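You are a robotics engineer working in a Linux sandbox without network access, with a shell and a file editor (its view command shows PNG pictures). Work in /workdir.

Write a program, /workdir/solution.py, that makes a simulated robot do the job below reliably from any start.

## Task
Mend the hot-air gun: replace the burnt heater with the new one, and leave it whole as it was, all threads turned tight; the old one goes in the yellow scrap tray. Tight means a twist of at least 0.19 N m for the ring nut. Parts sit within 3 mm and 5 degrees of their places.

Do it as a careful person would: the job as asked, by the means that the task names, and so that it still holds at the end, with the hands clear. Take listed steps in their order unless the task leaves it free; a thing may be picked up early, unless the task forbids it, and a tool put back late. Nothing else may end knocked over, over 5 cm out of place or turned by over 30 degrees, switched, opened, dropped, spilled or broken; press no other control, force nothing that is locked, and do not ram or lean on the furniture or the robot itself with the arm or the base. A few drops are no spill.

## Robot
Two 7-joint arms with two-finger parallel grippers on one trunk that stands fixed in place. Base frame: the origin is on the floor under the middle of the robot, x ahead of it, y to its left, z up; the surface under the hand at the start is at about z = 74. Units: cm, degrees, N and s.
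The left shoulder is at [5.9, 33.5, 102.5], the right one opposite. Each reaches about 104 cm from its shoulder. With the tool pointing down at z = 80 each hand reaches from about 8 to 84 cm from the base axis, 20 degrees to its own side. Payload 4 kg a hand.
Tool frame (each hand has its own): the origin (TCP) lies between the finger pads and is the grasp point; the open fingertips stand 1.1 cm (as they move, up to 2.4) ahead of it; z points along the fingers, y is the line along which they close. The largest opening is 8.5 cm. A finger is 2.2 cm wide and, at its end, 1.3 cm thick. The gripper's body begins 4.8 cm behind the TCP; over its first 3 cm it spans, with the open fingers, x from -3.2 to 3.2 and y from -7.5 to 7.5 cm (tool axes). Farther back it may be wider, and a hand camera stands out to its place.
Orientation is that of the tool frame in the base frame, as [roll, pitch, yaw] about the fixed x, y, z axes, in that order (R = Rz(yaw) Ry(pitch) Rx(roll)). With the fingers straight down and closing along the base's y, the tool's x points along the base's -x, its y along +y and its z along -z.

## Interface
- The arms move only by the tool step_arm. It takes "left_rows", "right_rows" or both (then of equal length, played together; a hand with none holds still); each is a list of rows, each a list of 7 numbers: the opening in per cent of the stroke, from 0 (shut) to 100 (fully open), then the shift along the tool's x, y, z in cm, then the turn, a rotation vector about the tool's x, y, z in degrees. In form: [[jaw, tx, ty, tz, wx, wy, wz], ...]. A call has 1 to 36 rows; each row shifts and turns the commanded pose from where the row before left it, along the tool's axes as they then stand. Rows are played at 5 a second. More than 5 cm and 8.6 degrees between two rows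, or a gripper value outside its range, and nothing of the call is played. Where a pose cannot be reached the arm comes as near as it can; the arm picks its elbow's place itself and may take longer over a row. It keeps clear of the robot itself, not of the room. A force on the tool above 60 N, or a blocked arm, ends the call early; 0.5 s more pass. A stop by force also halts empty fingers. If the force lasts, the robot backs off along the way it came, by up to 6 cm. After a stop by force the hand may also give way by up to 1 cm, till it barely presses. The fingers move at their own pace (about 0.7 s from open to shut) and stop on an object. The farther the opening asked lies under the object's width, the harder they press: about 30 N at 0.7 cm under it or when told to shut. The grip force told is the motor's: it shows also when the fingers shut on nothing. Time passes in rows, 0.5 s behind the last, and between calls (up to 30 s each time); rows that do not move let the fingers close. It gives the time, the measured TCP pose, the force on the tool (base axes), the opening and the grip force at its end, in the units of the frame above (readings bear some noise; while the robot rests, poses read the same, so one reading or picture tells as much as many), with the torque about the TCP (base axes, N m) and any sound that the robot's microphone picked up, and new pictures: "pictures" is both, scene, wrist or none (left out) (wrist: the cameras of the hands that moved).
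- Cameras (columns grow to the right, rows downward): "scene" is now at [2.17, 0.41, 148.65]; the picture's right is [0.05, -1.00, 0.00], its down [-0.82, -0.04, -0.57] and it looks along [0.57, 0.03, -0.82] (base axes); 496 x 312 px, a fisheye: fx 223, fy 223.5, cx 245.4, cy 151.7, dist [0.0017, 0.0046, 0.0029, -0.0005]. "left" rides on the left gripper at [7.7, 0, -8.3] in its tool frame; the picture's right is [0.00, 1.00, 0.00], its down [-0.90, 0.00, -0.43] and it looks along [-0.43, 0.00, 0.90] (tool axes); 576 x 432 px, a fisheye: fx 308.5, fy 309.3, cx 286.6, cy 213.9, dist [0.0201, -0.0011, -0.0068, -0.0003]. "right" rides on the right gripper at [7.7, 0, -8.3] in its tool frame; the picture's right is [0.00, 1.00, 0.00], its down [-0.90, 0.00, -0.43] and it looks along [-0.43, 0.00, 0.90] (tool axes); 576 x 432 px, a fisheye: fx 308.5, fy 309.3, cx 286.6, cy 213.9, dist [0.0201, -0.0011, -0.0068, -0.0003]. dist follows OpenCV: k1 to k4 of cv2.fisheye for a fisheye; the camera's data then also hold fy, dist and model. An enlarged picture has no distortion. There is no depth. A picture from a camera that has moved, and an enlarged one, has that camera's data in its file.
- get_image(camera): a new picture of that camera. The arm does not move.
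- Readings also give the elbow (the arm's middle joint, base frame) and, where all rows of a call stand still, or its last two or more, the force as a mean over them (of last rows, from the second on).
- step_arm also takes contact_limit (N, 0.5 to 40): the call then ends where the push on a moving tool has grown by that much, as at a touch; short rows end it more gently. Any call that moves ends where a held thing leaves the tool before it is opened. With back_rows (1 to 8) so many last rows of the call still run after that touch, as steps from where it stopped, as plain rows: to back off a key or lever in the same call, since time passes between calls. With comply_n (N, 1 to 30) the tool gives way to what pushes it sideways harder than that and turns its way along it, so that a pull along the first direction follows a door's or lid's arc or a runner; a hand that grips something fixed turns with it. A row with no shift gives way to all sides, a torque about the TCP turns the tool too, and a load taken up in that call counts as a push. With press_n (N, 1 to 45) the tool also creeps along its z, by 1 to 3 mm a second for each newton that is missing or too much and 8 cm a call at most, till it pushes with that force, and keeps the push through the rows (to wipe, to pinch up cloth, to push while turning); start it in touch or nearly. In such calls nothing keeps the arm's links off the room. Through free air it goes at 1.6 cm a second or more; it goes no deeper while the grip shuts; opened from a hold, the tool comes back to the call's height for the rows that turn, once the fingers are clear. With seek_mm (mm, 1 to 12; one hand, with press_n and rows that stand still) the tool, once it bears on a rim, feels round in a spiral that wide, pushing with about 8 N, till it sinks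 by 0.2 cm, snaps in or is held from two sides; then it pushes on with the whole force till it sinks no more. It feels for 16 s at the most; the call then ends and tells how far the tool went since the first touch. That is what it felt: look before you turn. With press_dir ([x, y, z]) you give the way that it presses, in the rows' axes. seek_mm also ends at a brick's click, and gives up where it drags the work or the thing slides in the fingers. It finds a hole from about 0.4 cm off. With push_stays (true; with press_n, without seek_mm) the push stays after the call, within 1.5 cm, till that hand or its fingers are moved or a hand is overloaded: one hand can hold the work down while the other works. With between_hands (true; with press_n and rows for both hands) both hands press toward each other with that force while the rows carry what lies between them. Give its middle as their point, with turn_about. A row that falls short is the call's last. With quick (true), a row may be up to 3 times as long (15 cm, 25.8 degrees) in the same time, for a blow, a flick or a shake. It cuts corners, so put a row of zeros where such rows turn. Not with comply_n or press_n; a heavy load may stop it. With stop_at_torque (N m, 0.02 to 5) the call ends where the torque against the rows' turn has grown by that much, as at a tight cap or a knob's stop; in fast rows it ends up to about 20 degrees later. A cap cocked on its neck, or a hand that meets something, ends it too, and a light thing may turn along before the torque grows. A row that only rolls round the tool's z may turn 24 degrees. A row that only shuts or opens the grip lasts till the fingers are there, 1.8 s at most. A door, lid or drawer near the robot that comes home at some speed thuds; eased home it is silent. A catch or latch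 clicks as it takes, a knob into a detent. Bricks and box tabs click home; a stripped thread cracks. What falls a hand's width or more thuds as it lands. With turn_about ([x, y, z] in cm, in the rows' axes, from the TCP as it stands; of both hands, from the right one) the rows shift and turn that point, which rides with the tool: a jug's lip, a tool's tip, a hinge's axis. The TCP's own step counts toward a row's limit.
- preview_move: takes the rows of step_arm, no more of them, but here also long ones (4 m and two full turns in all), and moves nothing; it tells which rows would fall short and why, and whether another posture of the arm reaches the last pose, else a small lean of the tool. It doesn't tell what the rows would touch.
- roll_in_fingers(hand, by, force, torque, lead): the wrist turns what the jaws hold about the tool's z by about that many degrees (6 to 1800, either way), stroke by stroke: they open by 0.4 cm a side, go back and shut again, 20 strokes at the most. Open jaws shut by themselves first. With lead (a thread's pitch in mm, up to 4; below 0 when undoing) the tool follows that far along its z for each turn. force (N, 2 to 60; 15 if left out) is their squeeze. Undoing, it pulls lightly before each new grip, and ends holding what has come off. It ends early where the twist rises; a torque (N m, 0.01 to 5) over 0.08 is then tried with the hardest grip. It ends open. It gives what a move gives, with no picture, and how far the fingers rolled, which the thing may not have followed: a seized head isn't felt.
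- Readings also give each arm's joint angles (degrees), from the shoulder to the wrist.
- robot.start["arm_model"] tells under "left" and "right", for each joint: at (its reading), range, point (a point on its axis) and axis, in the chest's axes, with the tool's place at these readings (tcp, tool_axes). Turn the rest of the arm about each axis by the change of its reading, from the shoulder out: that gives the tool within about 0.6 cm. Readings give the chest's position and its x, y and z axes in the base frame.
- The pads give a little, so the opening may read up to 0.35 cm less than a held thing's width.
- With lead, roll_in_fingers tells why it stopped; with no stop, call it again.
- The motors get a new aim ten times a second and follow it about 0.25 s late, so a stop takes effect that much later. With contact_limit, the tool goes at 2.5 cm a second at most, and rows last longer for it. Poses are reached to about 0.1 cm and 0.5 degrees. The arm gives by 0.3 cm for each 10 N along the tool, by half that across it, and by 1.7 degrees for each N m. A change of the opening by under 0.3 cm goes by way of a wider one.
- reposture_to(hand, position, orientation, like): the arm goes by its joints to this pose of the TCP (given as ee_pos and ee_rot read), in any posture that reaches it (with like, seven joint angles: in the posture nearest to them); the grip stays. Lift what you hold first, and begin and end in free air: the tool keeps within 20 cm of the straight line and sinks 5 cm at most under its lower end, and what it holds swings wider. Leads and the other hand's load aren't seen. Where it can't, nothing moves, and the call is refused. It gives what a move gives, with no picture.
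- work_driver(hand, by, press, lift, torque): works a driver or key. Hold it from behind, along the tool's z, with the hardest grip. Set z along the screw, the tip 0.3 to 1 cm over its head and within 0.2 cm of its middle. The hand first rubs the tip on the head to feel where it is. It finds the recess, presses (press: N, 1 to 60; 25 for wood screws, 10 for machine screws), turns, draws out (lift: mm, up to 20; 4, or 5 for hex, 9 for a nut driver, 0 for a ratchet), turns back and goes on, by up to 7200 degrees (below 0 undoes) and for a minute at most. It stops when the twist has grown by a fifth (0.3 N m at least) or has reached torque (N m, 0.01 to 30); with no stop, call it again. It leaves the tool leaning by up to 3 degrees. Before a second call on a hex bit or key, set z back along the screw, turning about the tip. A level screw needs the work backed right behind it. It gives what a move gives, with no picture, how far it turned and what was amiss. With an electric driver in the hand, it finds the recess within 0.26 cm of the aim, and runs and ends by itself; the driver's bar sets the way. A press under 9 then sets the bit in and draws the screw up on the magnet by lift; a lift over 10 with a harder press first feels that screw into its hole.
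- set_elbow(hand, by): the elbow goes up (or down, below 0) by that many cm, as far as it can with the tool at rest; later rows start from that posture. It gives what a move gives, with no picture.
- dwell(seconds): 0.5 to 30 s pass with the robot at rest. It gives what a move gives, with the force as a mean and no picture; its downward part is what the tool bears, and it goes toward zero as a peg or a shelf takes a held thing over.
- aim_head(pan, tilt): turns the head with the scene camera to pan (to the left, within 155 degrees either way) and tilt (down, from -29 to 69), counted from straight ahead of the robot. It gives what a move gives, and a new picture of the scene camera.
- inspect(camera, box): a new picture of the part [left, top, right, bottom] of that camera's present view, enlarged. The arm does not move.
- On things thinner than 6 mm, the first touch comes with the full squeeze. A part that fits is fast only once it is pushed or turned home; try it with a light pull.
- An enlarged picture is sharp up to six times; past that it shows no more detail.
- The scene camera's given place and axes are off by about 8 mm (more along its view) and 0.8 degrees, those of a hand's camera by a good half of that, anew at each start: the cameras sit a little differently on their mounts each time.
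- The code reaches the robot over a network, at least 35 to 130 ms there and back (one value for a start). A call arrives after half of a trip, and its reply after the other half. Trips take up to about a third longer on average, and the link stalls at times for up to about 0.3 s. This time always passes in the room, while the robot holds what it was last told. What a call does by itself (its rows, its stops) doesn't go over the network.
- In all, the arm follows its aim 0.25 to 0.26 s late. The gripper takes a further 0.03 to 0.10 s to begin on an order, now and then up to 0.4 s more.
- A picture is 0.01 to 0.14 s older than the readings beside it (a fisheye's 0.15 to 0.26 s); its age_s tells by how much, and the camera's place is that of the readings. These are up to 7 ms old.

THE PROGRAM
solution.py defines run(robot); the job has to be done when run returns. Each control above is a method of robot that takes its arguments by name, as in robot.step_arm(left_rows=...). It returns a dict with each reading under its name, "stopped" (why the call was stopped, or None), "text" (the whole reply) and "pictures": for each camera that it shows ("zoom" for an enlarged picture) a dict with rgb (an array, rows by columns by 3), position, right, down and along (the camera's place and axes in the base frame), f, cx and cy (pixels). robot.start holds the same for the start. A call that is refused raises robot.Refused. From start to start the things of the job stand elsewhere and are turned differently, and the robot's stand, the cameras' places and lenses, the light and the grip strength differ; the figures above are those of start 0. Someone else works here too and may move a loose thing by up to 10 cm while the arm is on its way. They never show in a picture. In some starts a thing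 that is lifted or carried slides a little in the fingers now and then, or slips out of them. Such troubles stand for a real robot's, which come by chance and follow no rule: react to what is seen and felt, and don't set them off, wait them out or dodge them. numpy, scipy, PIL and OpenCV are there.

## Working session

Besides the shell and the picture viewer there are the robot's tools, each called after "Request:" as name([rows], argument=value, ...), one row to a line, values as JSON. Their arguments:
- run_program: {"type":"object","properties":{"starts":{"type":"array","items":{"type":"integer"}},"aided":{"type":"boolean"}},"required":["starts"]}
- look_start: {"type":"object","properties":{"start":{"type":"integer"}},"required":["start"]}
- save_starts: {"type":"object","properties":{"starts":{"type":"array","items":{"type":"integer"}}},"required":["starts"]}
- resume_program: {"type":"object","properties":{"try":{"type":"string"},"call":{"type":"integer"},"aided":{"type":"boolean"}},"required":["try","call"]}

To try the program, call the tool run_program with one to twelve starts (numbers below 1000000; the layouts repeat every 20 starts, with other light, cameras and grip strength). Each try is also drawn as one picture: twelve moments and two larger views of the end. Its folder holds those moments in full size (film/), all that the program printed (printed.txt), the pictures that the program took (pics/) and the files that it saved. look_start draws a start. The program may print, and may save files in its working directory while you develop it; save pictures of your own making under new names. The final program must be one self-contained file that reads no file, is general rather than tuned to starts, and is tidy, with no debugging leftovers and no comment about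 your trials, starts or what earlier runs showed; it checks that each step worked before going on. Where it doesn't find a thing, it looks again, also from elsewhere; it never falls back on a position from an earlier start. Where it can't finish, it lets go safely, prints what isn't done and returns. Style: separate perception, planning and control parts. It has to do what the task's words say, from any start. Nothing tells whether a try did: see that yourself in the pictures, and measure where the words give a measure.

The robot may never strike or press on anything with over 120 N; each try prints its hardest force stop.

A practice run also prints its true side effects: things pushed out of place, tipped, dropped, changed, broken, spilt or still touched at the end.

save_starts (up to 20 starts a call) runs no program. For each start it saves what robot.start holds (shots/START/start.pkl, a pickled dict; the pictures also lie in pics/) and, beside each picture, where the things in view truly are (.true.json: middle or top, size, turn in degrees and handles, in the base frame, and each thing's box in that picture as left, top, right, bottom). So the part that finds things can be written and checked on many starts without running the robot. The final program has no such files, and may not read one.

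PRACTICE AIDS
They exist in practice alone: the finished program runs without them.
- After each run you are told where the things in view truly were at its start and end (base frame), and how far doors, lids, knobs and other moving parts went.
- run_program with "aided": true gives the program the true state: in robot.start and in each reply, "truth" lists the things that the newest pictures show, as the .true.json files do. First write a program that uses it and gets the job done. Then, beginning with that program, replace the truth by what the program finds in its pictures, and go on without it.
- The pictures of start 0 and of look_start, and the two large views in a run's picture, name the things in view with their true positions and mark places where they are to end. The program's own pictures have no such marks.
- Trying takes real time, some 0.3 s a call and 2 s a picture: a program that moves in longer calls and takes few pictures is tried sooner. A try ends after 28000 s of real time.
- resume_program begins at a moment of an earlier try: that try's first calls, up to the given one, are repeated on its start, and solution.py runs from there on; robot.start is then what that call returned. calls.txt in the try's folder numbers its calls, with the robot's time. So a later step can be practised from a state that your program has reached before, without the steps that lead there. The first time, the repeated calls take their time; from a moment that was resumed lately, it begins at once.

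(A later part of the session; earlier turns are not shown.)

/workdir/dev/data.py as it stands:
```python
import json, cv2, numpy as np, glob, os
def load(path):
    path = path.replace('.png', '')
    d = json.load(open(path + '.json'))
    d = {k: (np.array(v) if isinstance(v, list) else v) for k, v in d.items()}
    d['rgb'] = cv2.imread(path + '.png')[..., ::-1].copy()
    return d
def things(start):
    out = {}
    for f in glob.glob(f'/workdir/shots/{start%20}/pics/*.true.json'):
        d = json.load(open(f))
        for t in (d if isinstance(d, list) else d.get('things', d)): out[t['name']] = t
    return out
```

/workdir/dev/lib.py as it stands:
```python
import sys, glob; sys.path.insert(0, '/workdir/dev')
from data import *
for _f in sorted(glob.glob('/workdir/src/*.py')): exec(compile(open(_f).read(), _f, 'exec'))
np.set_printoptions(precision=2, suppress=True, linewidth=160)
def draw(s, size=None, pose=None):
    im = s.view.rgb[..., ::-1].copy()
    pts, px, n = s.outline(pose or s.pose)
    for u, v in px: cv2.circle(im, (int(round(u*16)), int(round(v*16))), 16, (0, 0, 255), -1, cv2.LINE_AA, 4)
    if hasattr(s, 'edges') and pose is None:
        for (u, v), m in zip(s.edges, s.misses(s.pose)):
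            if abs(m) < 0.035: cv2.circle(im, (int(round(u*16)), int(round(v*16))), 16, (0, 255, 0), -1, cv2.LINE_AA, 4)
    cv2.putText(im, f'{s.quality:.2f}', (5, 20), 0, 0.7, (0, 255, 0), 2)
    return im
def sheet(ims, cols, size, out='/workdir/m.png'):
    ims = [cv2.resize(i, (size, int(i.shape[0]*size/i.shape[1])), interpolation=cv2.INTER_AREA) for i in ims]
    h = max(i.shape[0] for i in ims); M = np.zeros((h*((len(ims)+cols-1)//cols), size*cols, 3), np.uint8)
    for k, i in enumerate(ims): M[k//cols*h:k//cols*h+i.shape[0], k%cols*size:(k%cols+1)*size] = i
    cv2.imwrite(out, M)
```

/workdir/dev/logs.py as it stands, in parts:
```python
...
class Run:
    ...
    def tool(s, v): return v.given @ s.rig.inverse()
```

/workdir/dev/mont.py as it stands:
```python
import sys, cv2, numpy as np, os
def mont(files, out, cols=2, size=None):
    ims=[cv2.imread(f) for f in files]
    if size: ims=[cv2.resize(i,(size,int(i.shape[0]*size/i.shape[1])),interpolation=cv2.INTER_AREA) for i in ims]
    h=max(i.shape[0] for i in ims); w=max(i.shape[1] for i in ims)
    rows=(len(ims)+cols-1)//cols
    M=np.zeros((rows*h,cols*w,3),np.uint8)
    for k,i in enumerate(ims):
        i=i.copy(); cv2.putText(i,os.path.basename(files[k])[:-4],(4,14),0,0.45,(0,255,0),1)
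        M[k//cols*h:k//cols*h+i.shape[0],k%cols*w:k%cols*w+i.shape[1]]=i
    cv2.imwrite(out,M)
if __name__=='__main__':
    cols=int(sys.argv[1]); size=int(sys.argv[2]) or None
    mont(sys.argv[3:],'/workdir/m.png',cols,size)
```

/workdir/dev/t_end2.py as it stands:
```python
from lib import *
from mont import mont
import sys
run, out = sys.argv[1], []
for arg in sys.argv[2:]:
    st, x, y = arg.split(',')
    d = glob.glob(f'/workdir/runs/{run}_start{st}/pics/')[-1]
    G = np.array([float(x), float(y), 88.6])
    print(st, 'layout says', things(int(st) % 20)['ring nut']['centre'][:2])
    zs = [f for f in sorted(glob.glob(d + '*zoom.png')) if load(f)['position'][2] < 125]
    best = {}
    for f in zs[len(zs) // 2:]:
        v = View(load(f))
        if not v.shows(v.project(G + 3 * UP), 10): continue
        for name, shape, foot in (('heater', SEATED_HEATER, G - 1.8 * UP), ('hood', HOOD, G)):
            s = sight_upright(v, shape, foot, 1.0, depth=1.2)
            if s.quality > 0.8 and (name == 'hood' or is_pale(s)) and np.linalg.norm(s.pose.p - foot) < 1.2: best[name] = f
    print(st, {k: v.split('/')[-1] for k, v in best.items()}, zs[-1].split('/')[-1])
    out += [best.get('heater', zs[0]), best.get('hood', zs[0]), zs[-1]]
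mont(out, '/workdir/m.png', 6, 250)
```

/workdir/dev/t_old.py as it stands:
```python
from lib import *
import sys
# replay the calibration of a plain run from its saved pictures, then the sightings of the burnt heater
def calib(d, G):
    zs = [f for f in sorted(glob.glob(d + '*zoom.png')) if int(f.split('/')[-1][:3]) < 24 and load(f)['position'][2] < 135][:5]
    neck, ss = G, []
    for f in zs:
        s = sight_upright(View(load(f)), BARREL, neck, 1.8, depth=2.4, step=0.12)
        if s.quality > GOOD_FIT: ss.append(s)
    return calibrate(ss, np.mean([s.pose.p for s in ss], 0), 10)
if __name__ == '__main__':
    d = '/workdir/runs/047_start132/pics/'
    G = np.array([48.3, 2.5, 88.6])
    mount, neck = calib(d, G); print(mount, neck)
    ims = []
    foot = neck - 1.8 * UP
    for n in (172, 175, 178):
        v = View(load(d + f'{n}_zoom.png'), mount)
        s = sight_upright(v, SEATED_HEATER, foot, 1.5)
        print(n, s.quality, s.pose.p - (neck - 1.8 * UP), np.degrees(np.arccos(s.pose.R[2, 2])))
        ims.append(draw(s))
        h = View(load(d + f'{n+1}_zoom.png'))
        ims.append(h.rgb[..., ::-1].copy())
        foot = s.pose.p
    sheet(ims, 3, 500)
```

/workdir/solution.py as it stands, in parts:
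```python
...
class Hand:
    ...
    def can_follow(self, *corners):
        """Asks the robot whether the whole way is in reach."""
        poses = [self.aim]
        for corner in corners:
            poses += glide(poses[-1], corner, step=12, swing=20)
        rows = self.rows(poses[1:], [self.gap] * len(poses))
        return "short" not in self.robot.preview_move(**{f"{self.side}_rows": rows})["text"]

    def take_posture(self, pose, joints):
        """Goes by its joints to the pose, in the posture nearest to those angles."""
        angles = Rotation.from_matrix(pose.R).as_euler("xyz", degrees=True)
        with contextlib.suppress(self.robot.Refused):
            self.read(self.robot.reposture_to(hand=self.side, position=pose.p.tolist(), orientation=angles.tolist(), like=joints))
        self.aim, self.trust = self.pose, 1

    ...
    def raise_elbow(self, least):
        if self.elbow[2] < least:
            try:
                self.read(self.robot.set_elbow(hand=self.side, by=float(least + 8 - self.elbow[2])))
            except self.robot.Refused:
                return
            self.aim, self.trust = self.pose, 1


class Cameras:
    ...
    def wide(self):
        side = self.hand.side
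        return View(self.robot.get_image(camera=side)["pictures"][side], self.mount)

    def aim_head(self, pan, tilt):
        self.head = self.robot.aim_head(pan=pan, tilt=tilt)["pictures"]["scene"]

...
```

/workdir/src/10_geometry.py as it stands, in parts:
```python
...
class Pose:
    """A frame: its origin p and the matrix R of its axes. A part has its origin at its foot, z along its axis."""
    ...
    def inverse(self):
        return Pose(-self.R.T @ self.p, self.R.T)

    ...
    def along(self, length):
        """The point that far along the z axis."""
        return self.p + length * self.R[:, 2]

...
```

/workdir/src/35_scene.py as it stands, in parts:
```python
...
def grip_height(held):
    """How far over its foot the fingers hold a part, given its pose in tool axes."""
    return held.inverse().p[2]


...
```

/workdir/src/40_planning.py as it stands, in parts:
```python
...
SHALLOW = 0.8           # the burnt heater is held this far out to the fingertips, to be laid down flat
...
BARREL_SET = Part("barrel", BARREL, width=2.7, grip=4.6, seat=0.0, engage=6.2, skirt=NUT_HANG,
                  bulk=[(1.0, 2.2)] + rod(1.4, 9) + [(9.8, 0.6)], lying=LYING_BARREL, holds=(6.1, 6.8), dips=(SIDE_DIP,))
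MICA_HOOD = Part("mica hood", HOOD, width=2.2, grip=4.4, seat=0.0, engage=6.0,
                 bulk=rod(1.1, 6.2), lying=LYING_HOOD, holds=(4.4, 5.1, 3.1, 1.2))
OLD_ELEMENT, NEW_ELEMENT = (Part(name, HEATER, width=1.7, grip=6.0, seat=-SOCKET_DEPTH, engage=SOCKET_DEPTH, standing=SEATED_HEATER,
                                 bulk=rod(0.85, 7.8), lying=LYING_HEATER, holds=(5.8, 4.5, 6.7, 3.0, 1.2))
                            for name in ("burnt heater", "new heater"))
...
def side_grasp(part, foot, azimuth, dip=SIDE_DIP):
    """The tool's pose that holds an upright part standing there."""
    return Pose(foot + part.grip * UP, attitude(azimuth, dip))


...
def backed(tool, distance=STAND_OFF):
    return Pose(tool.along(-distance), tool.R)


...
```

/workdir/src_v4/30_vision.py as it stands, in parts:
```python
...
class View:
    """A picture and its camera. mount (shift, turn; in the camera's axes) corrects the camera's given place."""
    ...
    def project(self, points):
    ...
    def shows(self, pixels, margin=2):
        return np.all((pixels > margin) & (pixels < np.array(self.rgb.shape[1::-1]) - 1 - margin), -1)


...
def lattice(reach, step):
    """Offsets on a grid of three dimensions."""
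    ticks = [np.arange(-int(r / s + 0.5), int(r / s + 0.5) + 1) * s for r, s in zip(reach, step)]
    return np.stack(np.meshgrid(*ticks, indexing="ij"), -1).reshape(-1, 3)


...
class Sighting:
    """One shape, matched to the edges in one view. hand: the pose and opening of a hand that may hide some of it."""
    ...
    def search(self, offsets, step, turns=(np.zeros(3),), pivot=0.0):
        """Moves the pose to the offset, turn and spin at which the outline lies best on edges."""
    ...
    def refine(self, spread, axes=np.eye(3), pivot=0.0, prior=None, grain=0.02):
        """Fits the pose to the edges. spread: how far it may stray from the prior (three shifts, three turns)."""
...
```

Request:
run_program(starts=[145,147,148,149,150,151,153,154,164,165,167,168])

```text
start 145: the program ran to its end; ended at 521 s after 251 calls; force stops 0; side effects: none; picture: runs/052_start145/film.png
truly, at the start (base frame, cm): new heater middle [45.3, 4.5, 79.2], turned -90.0 degrees; steel barrel middle [53.3, -7.5, 92.4], turned -90.0 degrees; air nozzle middle [53.3, -7.5, 97.0], turned -90.0 degrees; ring nut middle [53.3, -7.5, 89.0], turned -90.0 degrees; scrap yellow top [62.2, -6.7, 75.3], turned 82.0 degrees; hot-air gun handle middle [53.3, -7.5, 82.0], turned -90.0 degrees; hot-air gun board middle [52.3, -7.5, 76.5], turned -90.0 degrees; yellow scrap tray middle [62.2, -6.7, 76.1], turned 82.0 degrees
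truly, at the end (base frame, cm): new heater middle [53.3, -7.5, 90.7], turned -94.0 degrees; mica hood middle [53.3, -7.5, 91.7], turned -95.0 degrees; steel barrel middle [53.3, -7.5, 92.4], turned -92.0 degrees; heat shield ring middle [53.3, -7.5, 89.3], turned -104.0 degrees; air nozzle middle [53.3, -7.5, 97.0], turned -92.0 degrees; ring nut middle [53.3, -7.5, 89.0], turned 29.0 degrees; burnt heater middle [62.5, -5.9, 76.2], turned 171.0 degrees; scrap yellow top [62.2, -6.7, 75.3], turned 82.0 degrees; hot-air gun handle middle [53.3, -7.5, 82.0], turned -92.0 degrees; hot-air gun board middle [52.3, -7.5, 76.5], turned -90.0 degrees; yellow scrap tray middle [62.2, -6.7, 76.1], turned 82.0 degrees; hot-air gun leaflet middle [84.2, 16.3, 87.3], turned -100.0 degrees
The gun is mended.

start 147: the program ran to its end; ended at 503 s after 256 calls; force stops 0; side effects: none; picture: runs/052_start147/film.png
truly, at the start (base frame, cm): new heater middle [40.3, 14.5, 79.2], turned -90.0 degrees; steel barrel middle [48.3, 2.5, 92.4], turned -90.0 degrees; air nozzle middle [48.3, 2.5, 97.0], turned -90.0 degrees; ring nut middle [48.3, 2.5, 89.0], turned -90.0 degrees; scrap yellow top [56.9, 2.9, 75.3], turned 104.0 degrees; hot-air gun handle middle [48.3, 2.5, 82.0], turned -90.0 degrees; hot-air gun board middle [47.3, 2.5, 76.5], turned -90.0 degrees; yellow scrap tray middle [56.9, 2.9, 76.1], turned 104.0 degrees
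truly, at the end (base frame, cm): steel barrel middle [48.4, 2.5, 92.4], turned -90.0 degrees; heat shield ring middle [48.4, 2.5, 89.3], turned -83.0 degrees; air nozzle middle [48.4, 2.5, 97.0], turned -90.0 degrees; ring nut middle [48.3, 2.5, 89.0], turned 16.0 degrees; burnt heater middle [56.7, 2.7, 76.2], turned -161.0 degrees; scrap yellow top [56.9, 2.9, 75.3], turned 104.0 degrees; hot-air gun handle middle [48.3, 2.5, 82.0], turned -92.0 degrees; hot-air gun board middle [47.3, 2.5, 76.5], turned -90.0 degrees; yellow scrap tray middle [56.9, 2.9, 76.1], turned 104.0 degrees; hot-air gun leaflet middle [80.6, 24.5, 87.3], turned -88.0 degrees
The gun is mended.

start 148: the program ran to its end; ended at 523 s after 263 calls; force stops 0; side effects: none; picture: runs/052_start148/film.png
truly, at the start (base frame, cm): new heater middle [45.3, 4.5, 79.2], turned -90.0 degrees; steel barrel middle [53.3, -7.5, 92.4], turned -90.0 degrees; air nozzle middle [53.3, -7.5, 97.0], turned -90.0 degrees; ring nut middle [53.3, -7.5, 89.0], turned -90.0 degrees; scrap yellow top [42.5, -5.4, 75.3], turned 80.0 degrees; hot-air gun handle middle [53.3, -7.5, 82.0], turned -90.0 degrees; yellow scrap tray middle [42.5, -5.4, 76.1], turned 80.0 degrees
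truly, at the end (base frame, cm): new heater middle [53.3, -7.5, 90.7], turned -91.0 degrees; mica hood middle [53.4, -7.5, 91.7], turned -81.0 degrees; steel barrel middle [53.3, -7.5, 92.4], turned -89.0 degrees; heat shield ring middle [53.4, -7.5, 89.3], turned -84.0 degrees; air nozzle middle [53.3, -7.5, 97.0], turned -89.0 degrees; ring nut middle [53.3, -7.5, 89.0], turned 11.0 degrees; burnt heater middle [42.6, -5.8, 76.1], turned -9.0 degrees; scrap yellow top [42.5, -5.4, 75.3], turned 80.0 degrees; hot-air gun handle middle [53.3, -7.5, 82.0], turned -92.0 degrees; hot-air gun leaflet middle [77.6, 6.5, 87.3], turned -90.0 degrees; yellow scrap tray middle [42.5, -5.4, 76.1], turned 80.0 degrees; hot-air gun board middle [52.3, -7.5, 76.5], turned -90.0 degrees
The gun is mended.

start 149: the program ran to its end; ended at 509 s after 255 calls; force stops 0; side effects: none; picture: runs/052_start149/film.png
truly, at the start (base frame, cm): new heater middle [45.3, 9.5, 79.2], turned -90.0 degrees; steel barrel middle [53.3, -2.5, 92.4], turned -90.0 degrees; air nozzle middle [53.3, -2.5, 97.0], turned -90.0 degrees; ring nut middle [53.3, -2.5, 89.0], turned -90.0 degrees; scrap yellow top [62.8, 0.5, 75.3], turned -84.0 degrees; hot-air gun handle middle [53.3, -2.5, 82.0], turned -90.0 degrees; hot-air gun board middle [52.3, -2.5, 76.5], turned -90.0 degrees; yellow scrap tray middle [62.8, 0.5, 76.1], turned -84.0 degrees
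truly, at the end (base frame, cm): new heater middle [53.3, -2.4, 90.7], turned -92.0 degrees; mica hood middle [53.3, -2.4, 91.7], turned -90.0 degrees; steel barrel middle [53.3, -2.5, 92.5], turned -90.0 degrees; heat shield ring middle [53.3, -2.5, 89.3], turned -98.0 degrees; air nozzle middle [53.3, -2.5, 97.0], turned -90.0 degrees; ring nut middle [53.3, -2.5, 89.0], turned 18.0 degrees; burnt heater middle [62.4, 0.7, 76.2], turned -172.0 degrees; scrap yellow top [62.8, 0.5, 75.3], turned -84.0 degrees; hot-air gun handle middle [53.3, -2.5, 82.0], turned -92.0 degrees; yellow scrap tray middle [62.8, 0.5, 76.1], turned -84.0 degrees; hot-air gun board middle [52.3, -2.5, 76.5], turned -90.0 degrees; hot-air gun leaflet middle [83.6, 21.7, 87.3], turned -96.0 degrees
The gun is mended.

start 150: the program ran to its end; ended at 489 s after 250 calls; force stops 0; side effects: none; picture: runs/052_start150/film.png
truly, at the start (base frame, cm): new heater middle [45.3, 14.5, 79.2], turned -90.0 degrees; steel barrel middle [53.3, 2.5, 92.4], turned -90.0 degrees; air nozzle middle [53.3, 2.5, 97.0], turned -90.0 degrees; ring nut middle [53.3, 2.5, 89.0], turned -90.0 degrees; scrap yellow top [44.7, -10.3, 75.3], turned -90.0 degrees; yellow scrap tray middle [44.7, -10.3, 76.1], turned -90.0 degrees; hot-air gun handle middle [53.3, 2.5, 82.0], turned -90.0 degrees
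truly, at the end (base frame, cm): new heater middle [53.3, 2.5, 90.7], turned -91.0 degrees; mica hood middle [53.3, 2.4, 91.7], turned -85.0 degrees; steel barrel middle [53.3, 2.5, 92.4], turned -92.0 degrees; heat shield ring middle [53.3, 2.5, 89.3], turned -110.0 degrees; air nozzle middle [53.3, 2.5, 97.0], turned -92.0 degrees; ring nut middle [53.3, 2.5, 89.0], turned 25.0 degrees; burnt heater middle [44.3, -10.2, 76.1], turned 1.0 degrees; scrap yellow top [44.7, -10.3, 75.3], turned -90.0 degrees; hot-air gun handle middle [53.3, 2.5, 82.0], turned -92.0 degrees; hot-air gun board middle [52.3, 2.5, 76.5], turned -90.0 degrees; hot-air gun leaflet middle [84.4, 19.5, 87.3], turned -97.0 degrees
The gun is mended.

start 151: the program ran to its end; ended at 487 s after 254 calls; force stops 0; side effects: none; picture: runs/052_start151/film.png
truly, at the start (base frame, cm): new heater middle [45.3, 14.5, 79.2], turned -90.0 degrees; steel barrel middle [53.3, 2.5, 92.4], turned -90.0 degrees; air nozzle middle [53.3, 2.5, 97.0], turned -90.0 degrees; ring nut middle [53.3, 2.5, 89.0], turned -90.0 degrees; scrap yellow top [44.7, -10.3, 75.3], turned -90.0 degrees; hot-air gun handle middle [53.3, 2.5, 82.0], turned -90.0 degrees; yellow scrap tray middle [44.7, -10.3, 76.1], turned -90.0 degrees; hot-air gun board middle [52.3, 2.5, 76.5], turned -90.0 degrees
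truly, at the end (base frame, cm): new heater middle [53.3, 2.6, 90.7], turned -91.0 degrees; steel barrel middle [53.4, 2.6, 92.5], turned -93.0 degrees; heat shield ring middle [53.4, 2.5, 89.3], turned -93.0 degrees; air nozzle middle [53.4, 2.6, 97.0], turned -93.0 degrees; ring nut middle [53.3, 2.6, 89.0], turned 29.0 degrees; burnt heater middle [44.4, -10.6, 76.1], turned 0.0 degrees; scrap yellow top [44.7, -10.3, 75.3], turned -90.0 degrees; hot-air gun handle middle [53.3, 2.5, 82.0], turned -92.0 degrees; hot-air gun board middle [52.3, 2.5, 76.5], turned -90.0 degrees; hot-air gun leaflet middle [82.3, 16.2, 87.3], turned -97.0 degrees
The gun is mended.

start 153: the program ran to its end; ended at 539 s after 253 calls; force stops 0; side effects: none; picture: runs/052_start153/film.png
truly, at the start (base frame, cm): new heater middle [50.3, 14.5, 79.2], turned -90.0 degrees; steel barrel middle [58.3, 2.5, 92.4], turned -90.0 degrees; air nozzle middle [58.3, 2.5, 97.0], turned -90.0 degrees; ring nut middle [58.3, 2.5, 89.0], turned -90.0 degrees; scrap yellow top [47.2, 1.7, 75.3], turned -51.0 degrees; hot-air gun handle middle [58.3, 2.5, 82.0], turned -90.0 degrees
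truly, at the end (base frame, cm): new heater middle [58.3, 2.5, 90.7], turned -91.0 degrees; mica hood middle [58.4, 2.5, 91.7], turned -90.0 degrees; steel barrel middle [58.3, 2.5, 92.4], turned -92.0 degrees; heat shield ring middle [58.3, 2.5, 89.3], turned -93.0 degrees; air nozzle middle [58.3, 2.5, 97.0], turned -92.0 degrees; ring nut middle [58.3, 2.5, 89.0], turned 28.0 degrees; burnt heater middle [45.9, 1.8, 76.2], turned 40.0 degrees; scrap yellow top [47.2, 1.7, 75.3], turned -51.0 degrees; hot-air gun handle middle [58.3, 2.5, 82.0], turned -92.0 degrees; hot-air gun board middle [57.3, 2.5, 76.5], turned -90.0 degrees; yellow scrap tray middle [47.2, 1.7, 76.1], turned -51.0 degrees; hot-air gun leaflet middle [84.6, 27.4, 87.3], turned -87.0 degrees
The gun is mended.

start 154: the program ran to its end; ended at 563 s after 270 calls; force stops 0; side effects: none; picture: runs/052_start154/film.png
truly, at the start (base frame, cm): new heater middle [45.3, 4.5, 79.2], turned -90.0 degrees; steel barrel middle [53.3, -7.5, 92.4], turned -90.0 degrees; air nozzle middle [53.3, -7.5, 97.0], turned -90.0 degrees; ring nut middle [53.3, -7.5, 89.0], turned -90.0 degrees; scrap yellow top [62.7, -8.3, 75.3], turned 100.0 degrees; hot-air gun handle middle [53.3, -7.5, 82.0], turned -90.0 degrees; hot-air gun board middle [52.3, -7.5, 76.5], turned -90.0 degrees
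truly, at the end (base frame, cm): mica hood middle [53.4, -7.5, 91.7], turned -79.0 degrees; steel barrel middle [53.4, -7.5, 92.4], turned -81.0 degrees; heat shield ring middle [53.4, -7.5, 89.3], turned -81.0 degrees; air nozzle middle [53.4, -7.4, 97.0], turned -81.0 degrees; ring nut middle [53.3, -7.5, 89.0], turned 37.0 degrees; burnt heater middle [61.4, -8.3, 76.2], turned 13.0 degrees; scrap yellow top [62.7, -8.3, 75.3], turned 100.0 degrees; hot-air gun handle middle [53.3, -7.5, 82.0], turned -92.0 degrees; hot-air gun board middle [52.3, -7.5, 76.5], turned -90.0 degrees; yellow scrap tray middle [62.7, -8.3, 76.1], turned 100.0 degrees
The gun is mended.

start 164: the program ran to its end; ended at 529 s after 252 calls; force stops 0; side effects: none; picture: runs/052_start164/film.png
truly, at the start (base frame, cm): new heater middle [55.3, 9.5, 79.2], turned -90.0 degrees; steel barrel middle [63.3, -2.5, 92.4], turned -90.0 degrees; air nozzle middle [63.3, -2.5, 97.0], turned -90.0 degrees; ring nut middle [63.3, -2.5, 89.0], turned -90.0 degrees; scrap yellow top [54.7, -15.3, 75.3], turned -90.0 degrees
truly, at the end (base frame, cm): mica hood middle [63.3, -2.5, 91.7], turned -82.0 degrees; steel barrel middle [63.4, -2.5, 92.4], turned -88.0 degrees; heat shield ring middle [63.4, -2.5, 89.3], turned -100.0 degrees; air nozzle middle [63.4, -2.5, 97.0], turned -88.0 degrees; ring nut middle [63.3, -2.5, 89.0], turned 33.0 degrees; burnt heater middle [54.8, -15.4, 76.2], turned -179.0 degrees; scrap yellow top [54.7, -15.3, 75.3], turned -90.0 degrees; hot-air gun handle middle [63.3, -2.5, 82.0], turned -92.0 degrees; hot-air gun board middle [62.3, -2.5, 76.5], turned -90.0 degrees; hot-air gun leaflet middle [91.3, 19.1, 87.3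], turned -89.0 degrees
The gun is mended.

start 165: the program ran to its end; ended at 529 s after 259 calls; force stops 0; side effects: none; picture: runs/052_start165/film.png
truly, at the start (base frame, cm): new heater middle [45.3, 4.5, 79.2], turned -90.0 degrees; steel barrel middle [53.3, -7.5, 92.4], turned -90.0 degrees; air nozzle middle [53.3, -7.5, 97.0], turned -90.0 degrees; ring nut middle [53.3, -7.5, 89.0], turned -90.0 degrees; scrap yellow top [62.2, -6.7, 75.3], turned 82.0 degrees; hot-air gun handle middle [53.3, -7.5, 82.0], turned -90.0 degrees; hot-air gun board middle [52.3, -7.5, 76.5], turned -90.0 degrees; yellow scrap tray middle [62.2, -6.7, 76.1], turned 82.0 degrees
truly, at the end (base frame, cm): new heater middle [53.3, -7.5, 90.7], turned -93.0 degrees; mica hood middle [53.4, -7.5, 91.7], turned -91.0 degrees; steel barrel middle [53.3, -7.5, 92.4], turned -92.0 degrees; heat shield ring middle [53.3, -7.5, 89.3], turned -92.0 degrees; air nozzle middle [53.3, -7.5, 97.0], turned -92.0 degrees; ring nut middle [53.3, -7.5, 89.0], turned 28.0 degrees; burnt heater middle [62.0, -6.8, 76.2], turned 172.0 degrees; scrap yellow top [62.2, -6.7, 75.3], turned 82.0 degrees; hot-air gun handle middle [53.3, -7.5, 82.0], turned -92.0 degrees; hot-air gun board middle [52.3, -7.5, 76.5], turned -90.0 degrees; yellow scrap tray middle [62.2, -6.7, 76.1], turned 82.0 degrees; hot-air gun leaflet middle [84.2, 16.3, 87.3], turned -100.0 degrees
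The gun is mended.

start 167: the program ran to its end; ended at 520 s after 259 calls; force stops 0; side effects: none; picture: runs/052_start167/film.png
truly, at the start (base frame, cm): new heater middle [40.3, 14.5, 79.2], turned -90.0 degrees; steel barrel middle [48.3, 2.5, 92.4], turned -90.0 degrees; air nozzle middle [48.3, 2.5, 97.0], turned -90.0 degrees; ring nut middle [48.3, 2.5, 89.0], turned -90.0 degrees; scrap yellow top [56.9, 2.9, 75.3], turned 104.0 degrees; hot-air gun handle middle [48.3, 2.5, 82.0], turned -90.0 degrees
truly, at the end (base frame, cm): steel barrel middle [48.4, 2.5, 92.4], turned -92.0 degrees; heat shield ring middle [48.4, 2.5, 89.3], turned -84.0 degrees; air nozzle middle [48.4, 2.5, 97.0], turned -92.0 degrees; ring nut middle [48.3, 2.5, 89.0], turned 27.0 degrees; burnt heater middle [54.6, 2.3, 76.1], turned 14.0 degrees; scrap yellow top [56.9, 2.9, 75.3], turned 104.0 degrees; hot-air gun handle middle [48.3, 2.5, 82.0], turned -92.0 degrees; hot-air gun board middle [47.3, 2.5, 76.5], turned -90.0 degrees; yellow scrap tray middle [56.9, 2.9, 76.1], turned 104.0 degrees; hot-air gun leaflet middle [80.7, 24.4, 87.3], turned -88.0 degrees
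The gun is mended.

start 168: the program ran to its end; ended at 527 s after 264 calls; force stops 0; side effects: none; picture: runs/052_start168/film.png
truly, at the start (base frame, cm): new heater middle [45.3, 4.5, 79.2], turned -90.0 degrees; steel barrel middle [53.3, -7.5, 92.4], turned -90.0 degrees; air nozzle middle [53.3, -7.5, 97.0], turned -90.0 degrees; ring nut middle [53.3, -7.5, 89.0], turned -90.0 degrees; scrap yellow top [42.5, -5.4, 75.3], turned 80.0 degrees
truly, at the end (base frame, cm): new heater middle [53.3, -7.5, 90.7], turned -92.0 degrees; mica hood middle [53.3, -7.4, 91.7], turned -94.0 degrees; steel barrel middle [53.3, -7.5, 92.4], turned -91.0 degrees; heat shield ring middle [53.3, -7.5, 89.3], turned -99.0 degrees; air nozzle middle [53.3, -7.5, 97.0], turned -91.0 degrees; ring nut middle [53.3, -7.5, 89.0], turned -1.0 degrees; burnt heater middle [42.0, -5.2, 76.2], turned -9.0 degrees; scrap yellow top [42.5, -5.4, 75.3], turned 80.0 degrees; hot-air gun handle middle [53.3, -7.5, 82.0], turned -92.0 degrees; hot-air gun leaflet middle [77.6, 6.5, 87.3], turned -90.0 degrees; yellow scrap tray middle [42.5, -5.4, 76.1], turned 80.0 degrees; hot-air gun board middle [52.3, -7.5, 76.5], turned -90.0 degrees
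The gun is mended.
```

```bash
cd /workdir; cmp solution.py keep/plain_048.py && cmp solution.py runs/052_start168/solution.py && echo "same as run"; for s in 145 147 148 149 150 151 153 154 164 165 167 168; do echo -n "$s "; awk '{print $4}' runs/052_start$s/calls.txt | sed -e 's/step_arm/s/; s/inspect/i/; s/get_image/g/; s/preview_move/p/; s/reposture_to/R/; s/set_elbow/E/; s/aim_head/H/' | tr -d '\n' | sed -E 's/s{20,}/ NUT /g'; echo; done
cd dev; python3 - <<'E'
import glob, shutil
from mont import mont
out=[]
for d in sorted(glob.glob('/workdir/runs/052_start*')):
    g=f"/tmp/mm/{d[-3:]}.png"; shutil.copy(sorted(glob.glob(d+'/pics/*left.png'))[-1],g); out.append(g)
mont(out,'/workdir/m2.png',4,320)
E
sed -i "s/6, 250/9, 160/" t_end2.py; python3 t_end2.py 052 147,48.3,2.5 151,53.3,2.5 154,53.3,-7.5 164,63.3,-2.5 167,48.3,2.5 | grep -v layout
```

```text
same as run
145 sHiiRsgisgisgissisiiisii NUT iissisiisiiisiisiisisssssisiisssiisisssssisiisssiipsigsssssgsiiisisssisiiisssssiisisssisiiisssssiisisssisiiisssssiisii NUT iss
147 sHiiRsgisgisgissisiiisii NUT iissisiisiiisiisiisisssssisiisssiisisssssisiisssiipsigsssssgsiiisisssisiiisssssiisisssisiiisssssiisisssisiiisssssssiisii NUT iss
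148 sHiiRsgisgisgissisiiisii NUT iissisiisiiisiisiisisssssisiisssiisisssssisiisssiipsigsssssgsiiisisssisiiisssssiisisssisiiisssssiisisssisiiisssssiisii NUT iss
149 sHiiRsgisgisgissisiiisii NUT iissisiisiiisiisiisisssssisiisssiisisssssisiisssiipsigsssssgsiiisisssisiiisssssiisisssisiiisssssiisisssisiiisssssiisii NUT iss
150 sHiiRsgisgisgissisiiisii NUT iissisiisiiisiisiisisssssisiisssiisisssssisiisssiipsigsssssgsiiisisssisiiisssssiisisssisiiisssssiisisssisiiisssssiisii NUT iss
151 sHiiRsgisgisgissisiiisii NUT iissisiisiiisiisiisisssssisiisssiisisssssisiisssiipsigsssssgsiiisisssisiiisssssiisisssisiiisssssiisisssisiiisssssiisii NUT iss
153 sHiiRsgisgisgissisiiisii NUT iissisiisiiisiisiisisssssisiisssiisisssssisiisssiipsigsssssgsiiisisssisiiisssssiisisssisiiisssssiisisssisiiisssssiisii NUT iss
154 sHiiRsgisgisgissisiiisii NUT iissisiisiiisiisiisisssssisiisssiisisssssisiisssiipsigsssssgsiiisisssisiiisssssiisisssisiiisssssiisisssissssssiisgisisssisiiisssssiisii NUT iss
164 sHiiRsgisgisgissisiiisii NUT iissisiisiiisiisiisisssssisiisssiisisssssisiisssiipssigsssssgsiiisisssisiiisssssiisisssisiiisssssiisisssisiiisssssiisii NUT iss
165 sHiiRsgisgisgissisiiisii NUT iissisiisiiisiisiisisssssisiisssiisisssssisiisssiipsigsssssgsiiisisssisiiisssssiisisssisiiisssssiisisssisiiisssssiisii NUT iss
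167 sHiiRsgisgisgissisiiisii NUT iissisiisiiisiisiisisssssisiisssiisisssssisiisssiipsigsssssgsiiisisssisiiissssiiisssssiisisssisiiisssssiisisssisiiisssssiisii NUT iss
168 sHiiRsgisgisgissisiiisii NUT iissisiisiiisiisiisisssssisiisssiisisssssisiisssiipsigsssssgsiiisisssisiiisssssiisisssisiiisssssiisisssisiiisssssiisii NUT iss
147 {'heater': '190_zoom.png', 'hood': '209_zoom.png'} 296_zoom.png
151 {'heater': '190_zoom.png', 'hood': '209_zoom.png'} 294_zoom.png
154 {'heater': '191_zoom.png', 'hood': '225_zoom.png'} 312_zoom.png
164 {'heater': '192_zoom.png', 'hood': '210_zoom.png'} 292_zoom.png
167 {'heater': '198_zoom.png', 'hood': '216_zoom.png'} 299_zoom.png
```

View /workdir/m2.png

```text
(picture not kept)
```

View /workdir/m.png

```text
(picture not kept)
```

```bash
cd /workdir/dev; cat > t_slide.py <<'E'
from lib import *
from t_old import calib
rig = Pose([7.7, 0, -8.3], Rotation.from_matrix(np.array([[0, 1, 0], [-0.9, 0, -0.43], [-0.43, 0, 0.9]]).T).as_matrix())
for d in sorted(glob.glob('/workdir/runs/049_start*/pics/') + glob.glob('/workdir/runs/05[02]_start*/pics/')):
    st = int(d.split('start')[1].split('/')[0])
    mount, neck = calib(d, np.array([*things(st % 20)['ring nut']['centre'][:2], 88.6]))
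    rows = []
    for f in sorted(glob.glob(d + '*zoom.png')):
        n = int(f.split('/')[-1][:3]); j = json.load(open(f[:-4] + '.json'))
        if n < 90 or j['position'][2] > 125: continue
        v = View(load(f), mount); tool = v.given @ rig.inverse()
        # held pictures are centred on the tool's origin
        best = None
        for part, shallow in ((BARREL_SET, 0), (MICA_HOOD, 0), (OLD_ELEMENT, SHALLOW), (NEW_ELEMENT, 0)):
            held = backed(side_grasp(part, np.zeros(3), 88), shallow).inverse(); pose = tool @ held
            if not v.shows(v.project(pose.along(part.shape.height - 1.5)), 5) or not v.shows(v.project(pose.along(1.5)), 5): continue
            if part is not BARREL_SET and is_fingers_open(v) if False else False: continue
            s = Sighting(v, part.shape, pose, hand=(tool, part.width))
            s.search(lattice((0.8, 0.1, 0.8), (0.1, .1, .1)) @ tool.R.T, 0.1); s.refine([1, .1, 1, .5, 6, .5], axes=tool.R, pivot=part.grip)
            if s.quality > 0.75 and (best is None or s.quality > best[1] + 0.02):
                best = (part.name, s.quality, grip_height(tool.inverse() @ s.pose) - grip_height(held), np.degrees(np.arccos(min(1, s.pose.R[:, 2] @ pose.R[:, 2]))), n)
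        if best: rows.append(best)
    print(st, len(rows), 'max slide %.2f' % max(abs(r[2]) for r in rows), 'max tilt %.1f' % max(r[3] for r in rows), [(r[0], r[4], round(r[2], 1), round(r[3])) for r in rows if abs(r[2]) > 0.5 or r[3] > 4], flush=True)
E
timeout 570 python3 t_slide.py
```

```text
144 12 max slide 0.15 max tilt 0.4 []
155 12 max slide 0.16 max tilt 0.6 []
156 12 max slide 0.35 max tilt 0.5 []
157 12 max slide 0.20 max tilt 0.6 []
159 12 max slide 0.13 max tilt 0.9 []
160 12 max slide 0.22 max tilt 0.4 []
161 11 max slide 0.17 max tilt 0.6 []
162 12 max slide 0.20 max tilt 0.4 []
163 12 max slide 0.26 max tilt 0.5 []
166 23 max slide 0.42 max tilt 0.7 []
169 16 max slide 0.27 max tilt 0.5 []
172 12 max slide 0.18 max tilt 0.3 []
178 12 max slide 1.53 max tilt 2.3 [('barrel', 135, np.float64(0.8), 0), ('barrel', 139, np.float64(0.8), 0), ('burnt heater', 171, np.float64(1.2), 2), ('new heater', 175, np.float64(1.5), 1), ('burnt heater', 180, np.float64(1.2), 1)]
145 12 max slide 0.26 max tilt 0.9 []
147 11 max slide 0.36 max tilt 0.5 []
148 12 max slide 0.15 max tilt 0.4 []
149 12 max slide 0.19 max tilt 0.6 []
150 12 max slide 0.33 max tilt 0.5 []
151 12 max slide 0.44 max tilt 0.8 []
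153 12 max slide 0.21 max tilt 0.7 []
154 13 max slide 0.36 max tilt 1.2 []
164 12 max slide 0.49 max tilt 0.7 []
165 12 max slide 0.20 max tilt 0.6 []
167 13 max slide 0.20 max tilt 0.6 []
168 12 max slide 0.33 max tilt 0.6 []
```

```bash
cd /workdir/dev; python3 - <<'E'
from lib import *
from mont import mont
d='/workdir/runs/052_start154/pics/'
zs=[f for f in sorted(glob.glob(d+'*.png')) if 208<int(f.split('/')[-1][:3])<250 and (load(f)['position'][2]<125)]
zs=[sorted(glob.glob(d+'*left.png'))[-2]]+zs
for f in zs: print(f.split('/')[-1], load(f)['position'])
mont(zs,'/workdir/m.png',5,260)
E
sed -n 176,200p ../runs/052_start154/calls.txt | tr '\n' ';'
```

```text
170_left.png [ 65.78 -13.12 104.82]
210_zoom.png [ 53.88   4.13 105.76]
213_zoom.png [55.18 14.54 92.07]
217_zoom.png [54.91  8.07 92.73]
225_zoom.png [ 53.81   7.86 110.65]
226_zoom.png [ 53.81   7.86 110.66]
228_left.png [ 41.9   -6.35 114.39]
229_zoom.png [ 41.91  -6.35 114.38]
232_zoom.png [55.13 14.04 92.19]
236_zoom.png [54.96  7.46 92.56]
238_zoom.png [ 53.76  -2.56 113.14]
247_zoom.png [ 54.13   4.   106.02]
176 336.0 s inspect;177 338.7 s step_arm;178 338.8 s inspect;179 343.0 s step_arm;180 344.7 s step_arm;181 346.1 s step_arm;182 346.1 s inspect;183 348.6 s step_arm;184 349.9 s step_arm;185 351.1 s step_arm;186 354.7 s step_arm;187 355.9 s step_arm;188 357.5 s step_arm;189 357.6 s inspect;190 357.9 s inspect;191 365.4 s step_arm;192 365.5 s get_image;193 371.8 s inspect;194 376.9 s step_arm;195 377.0 s inspect;196 381.1 s step_arm;197 383.2 s step_arm;198 384.6 s step_arm;199 384.7 s inspect;200 388.1 s step_arm;
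```

View /workdir/m.png

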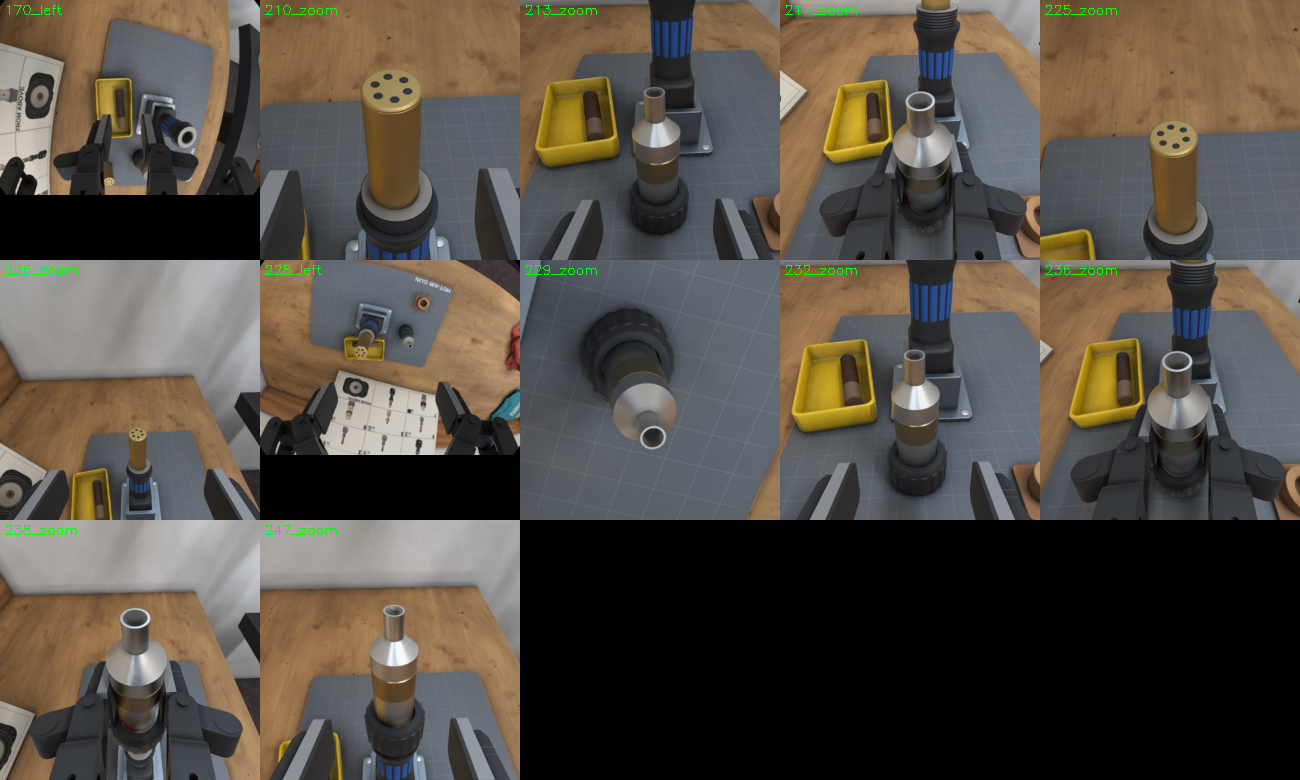

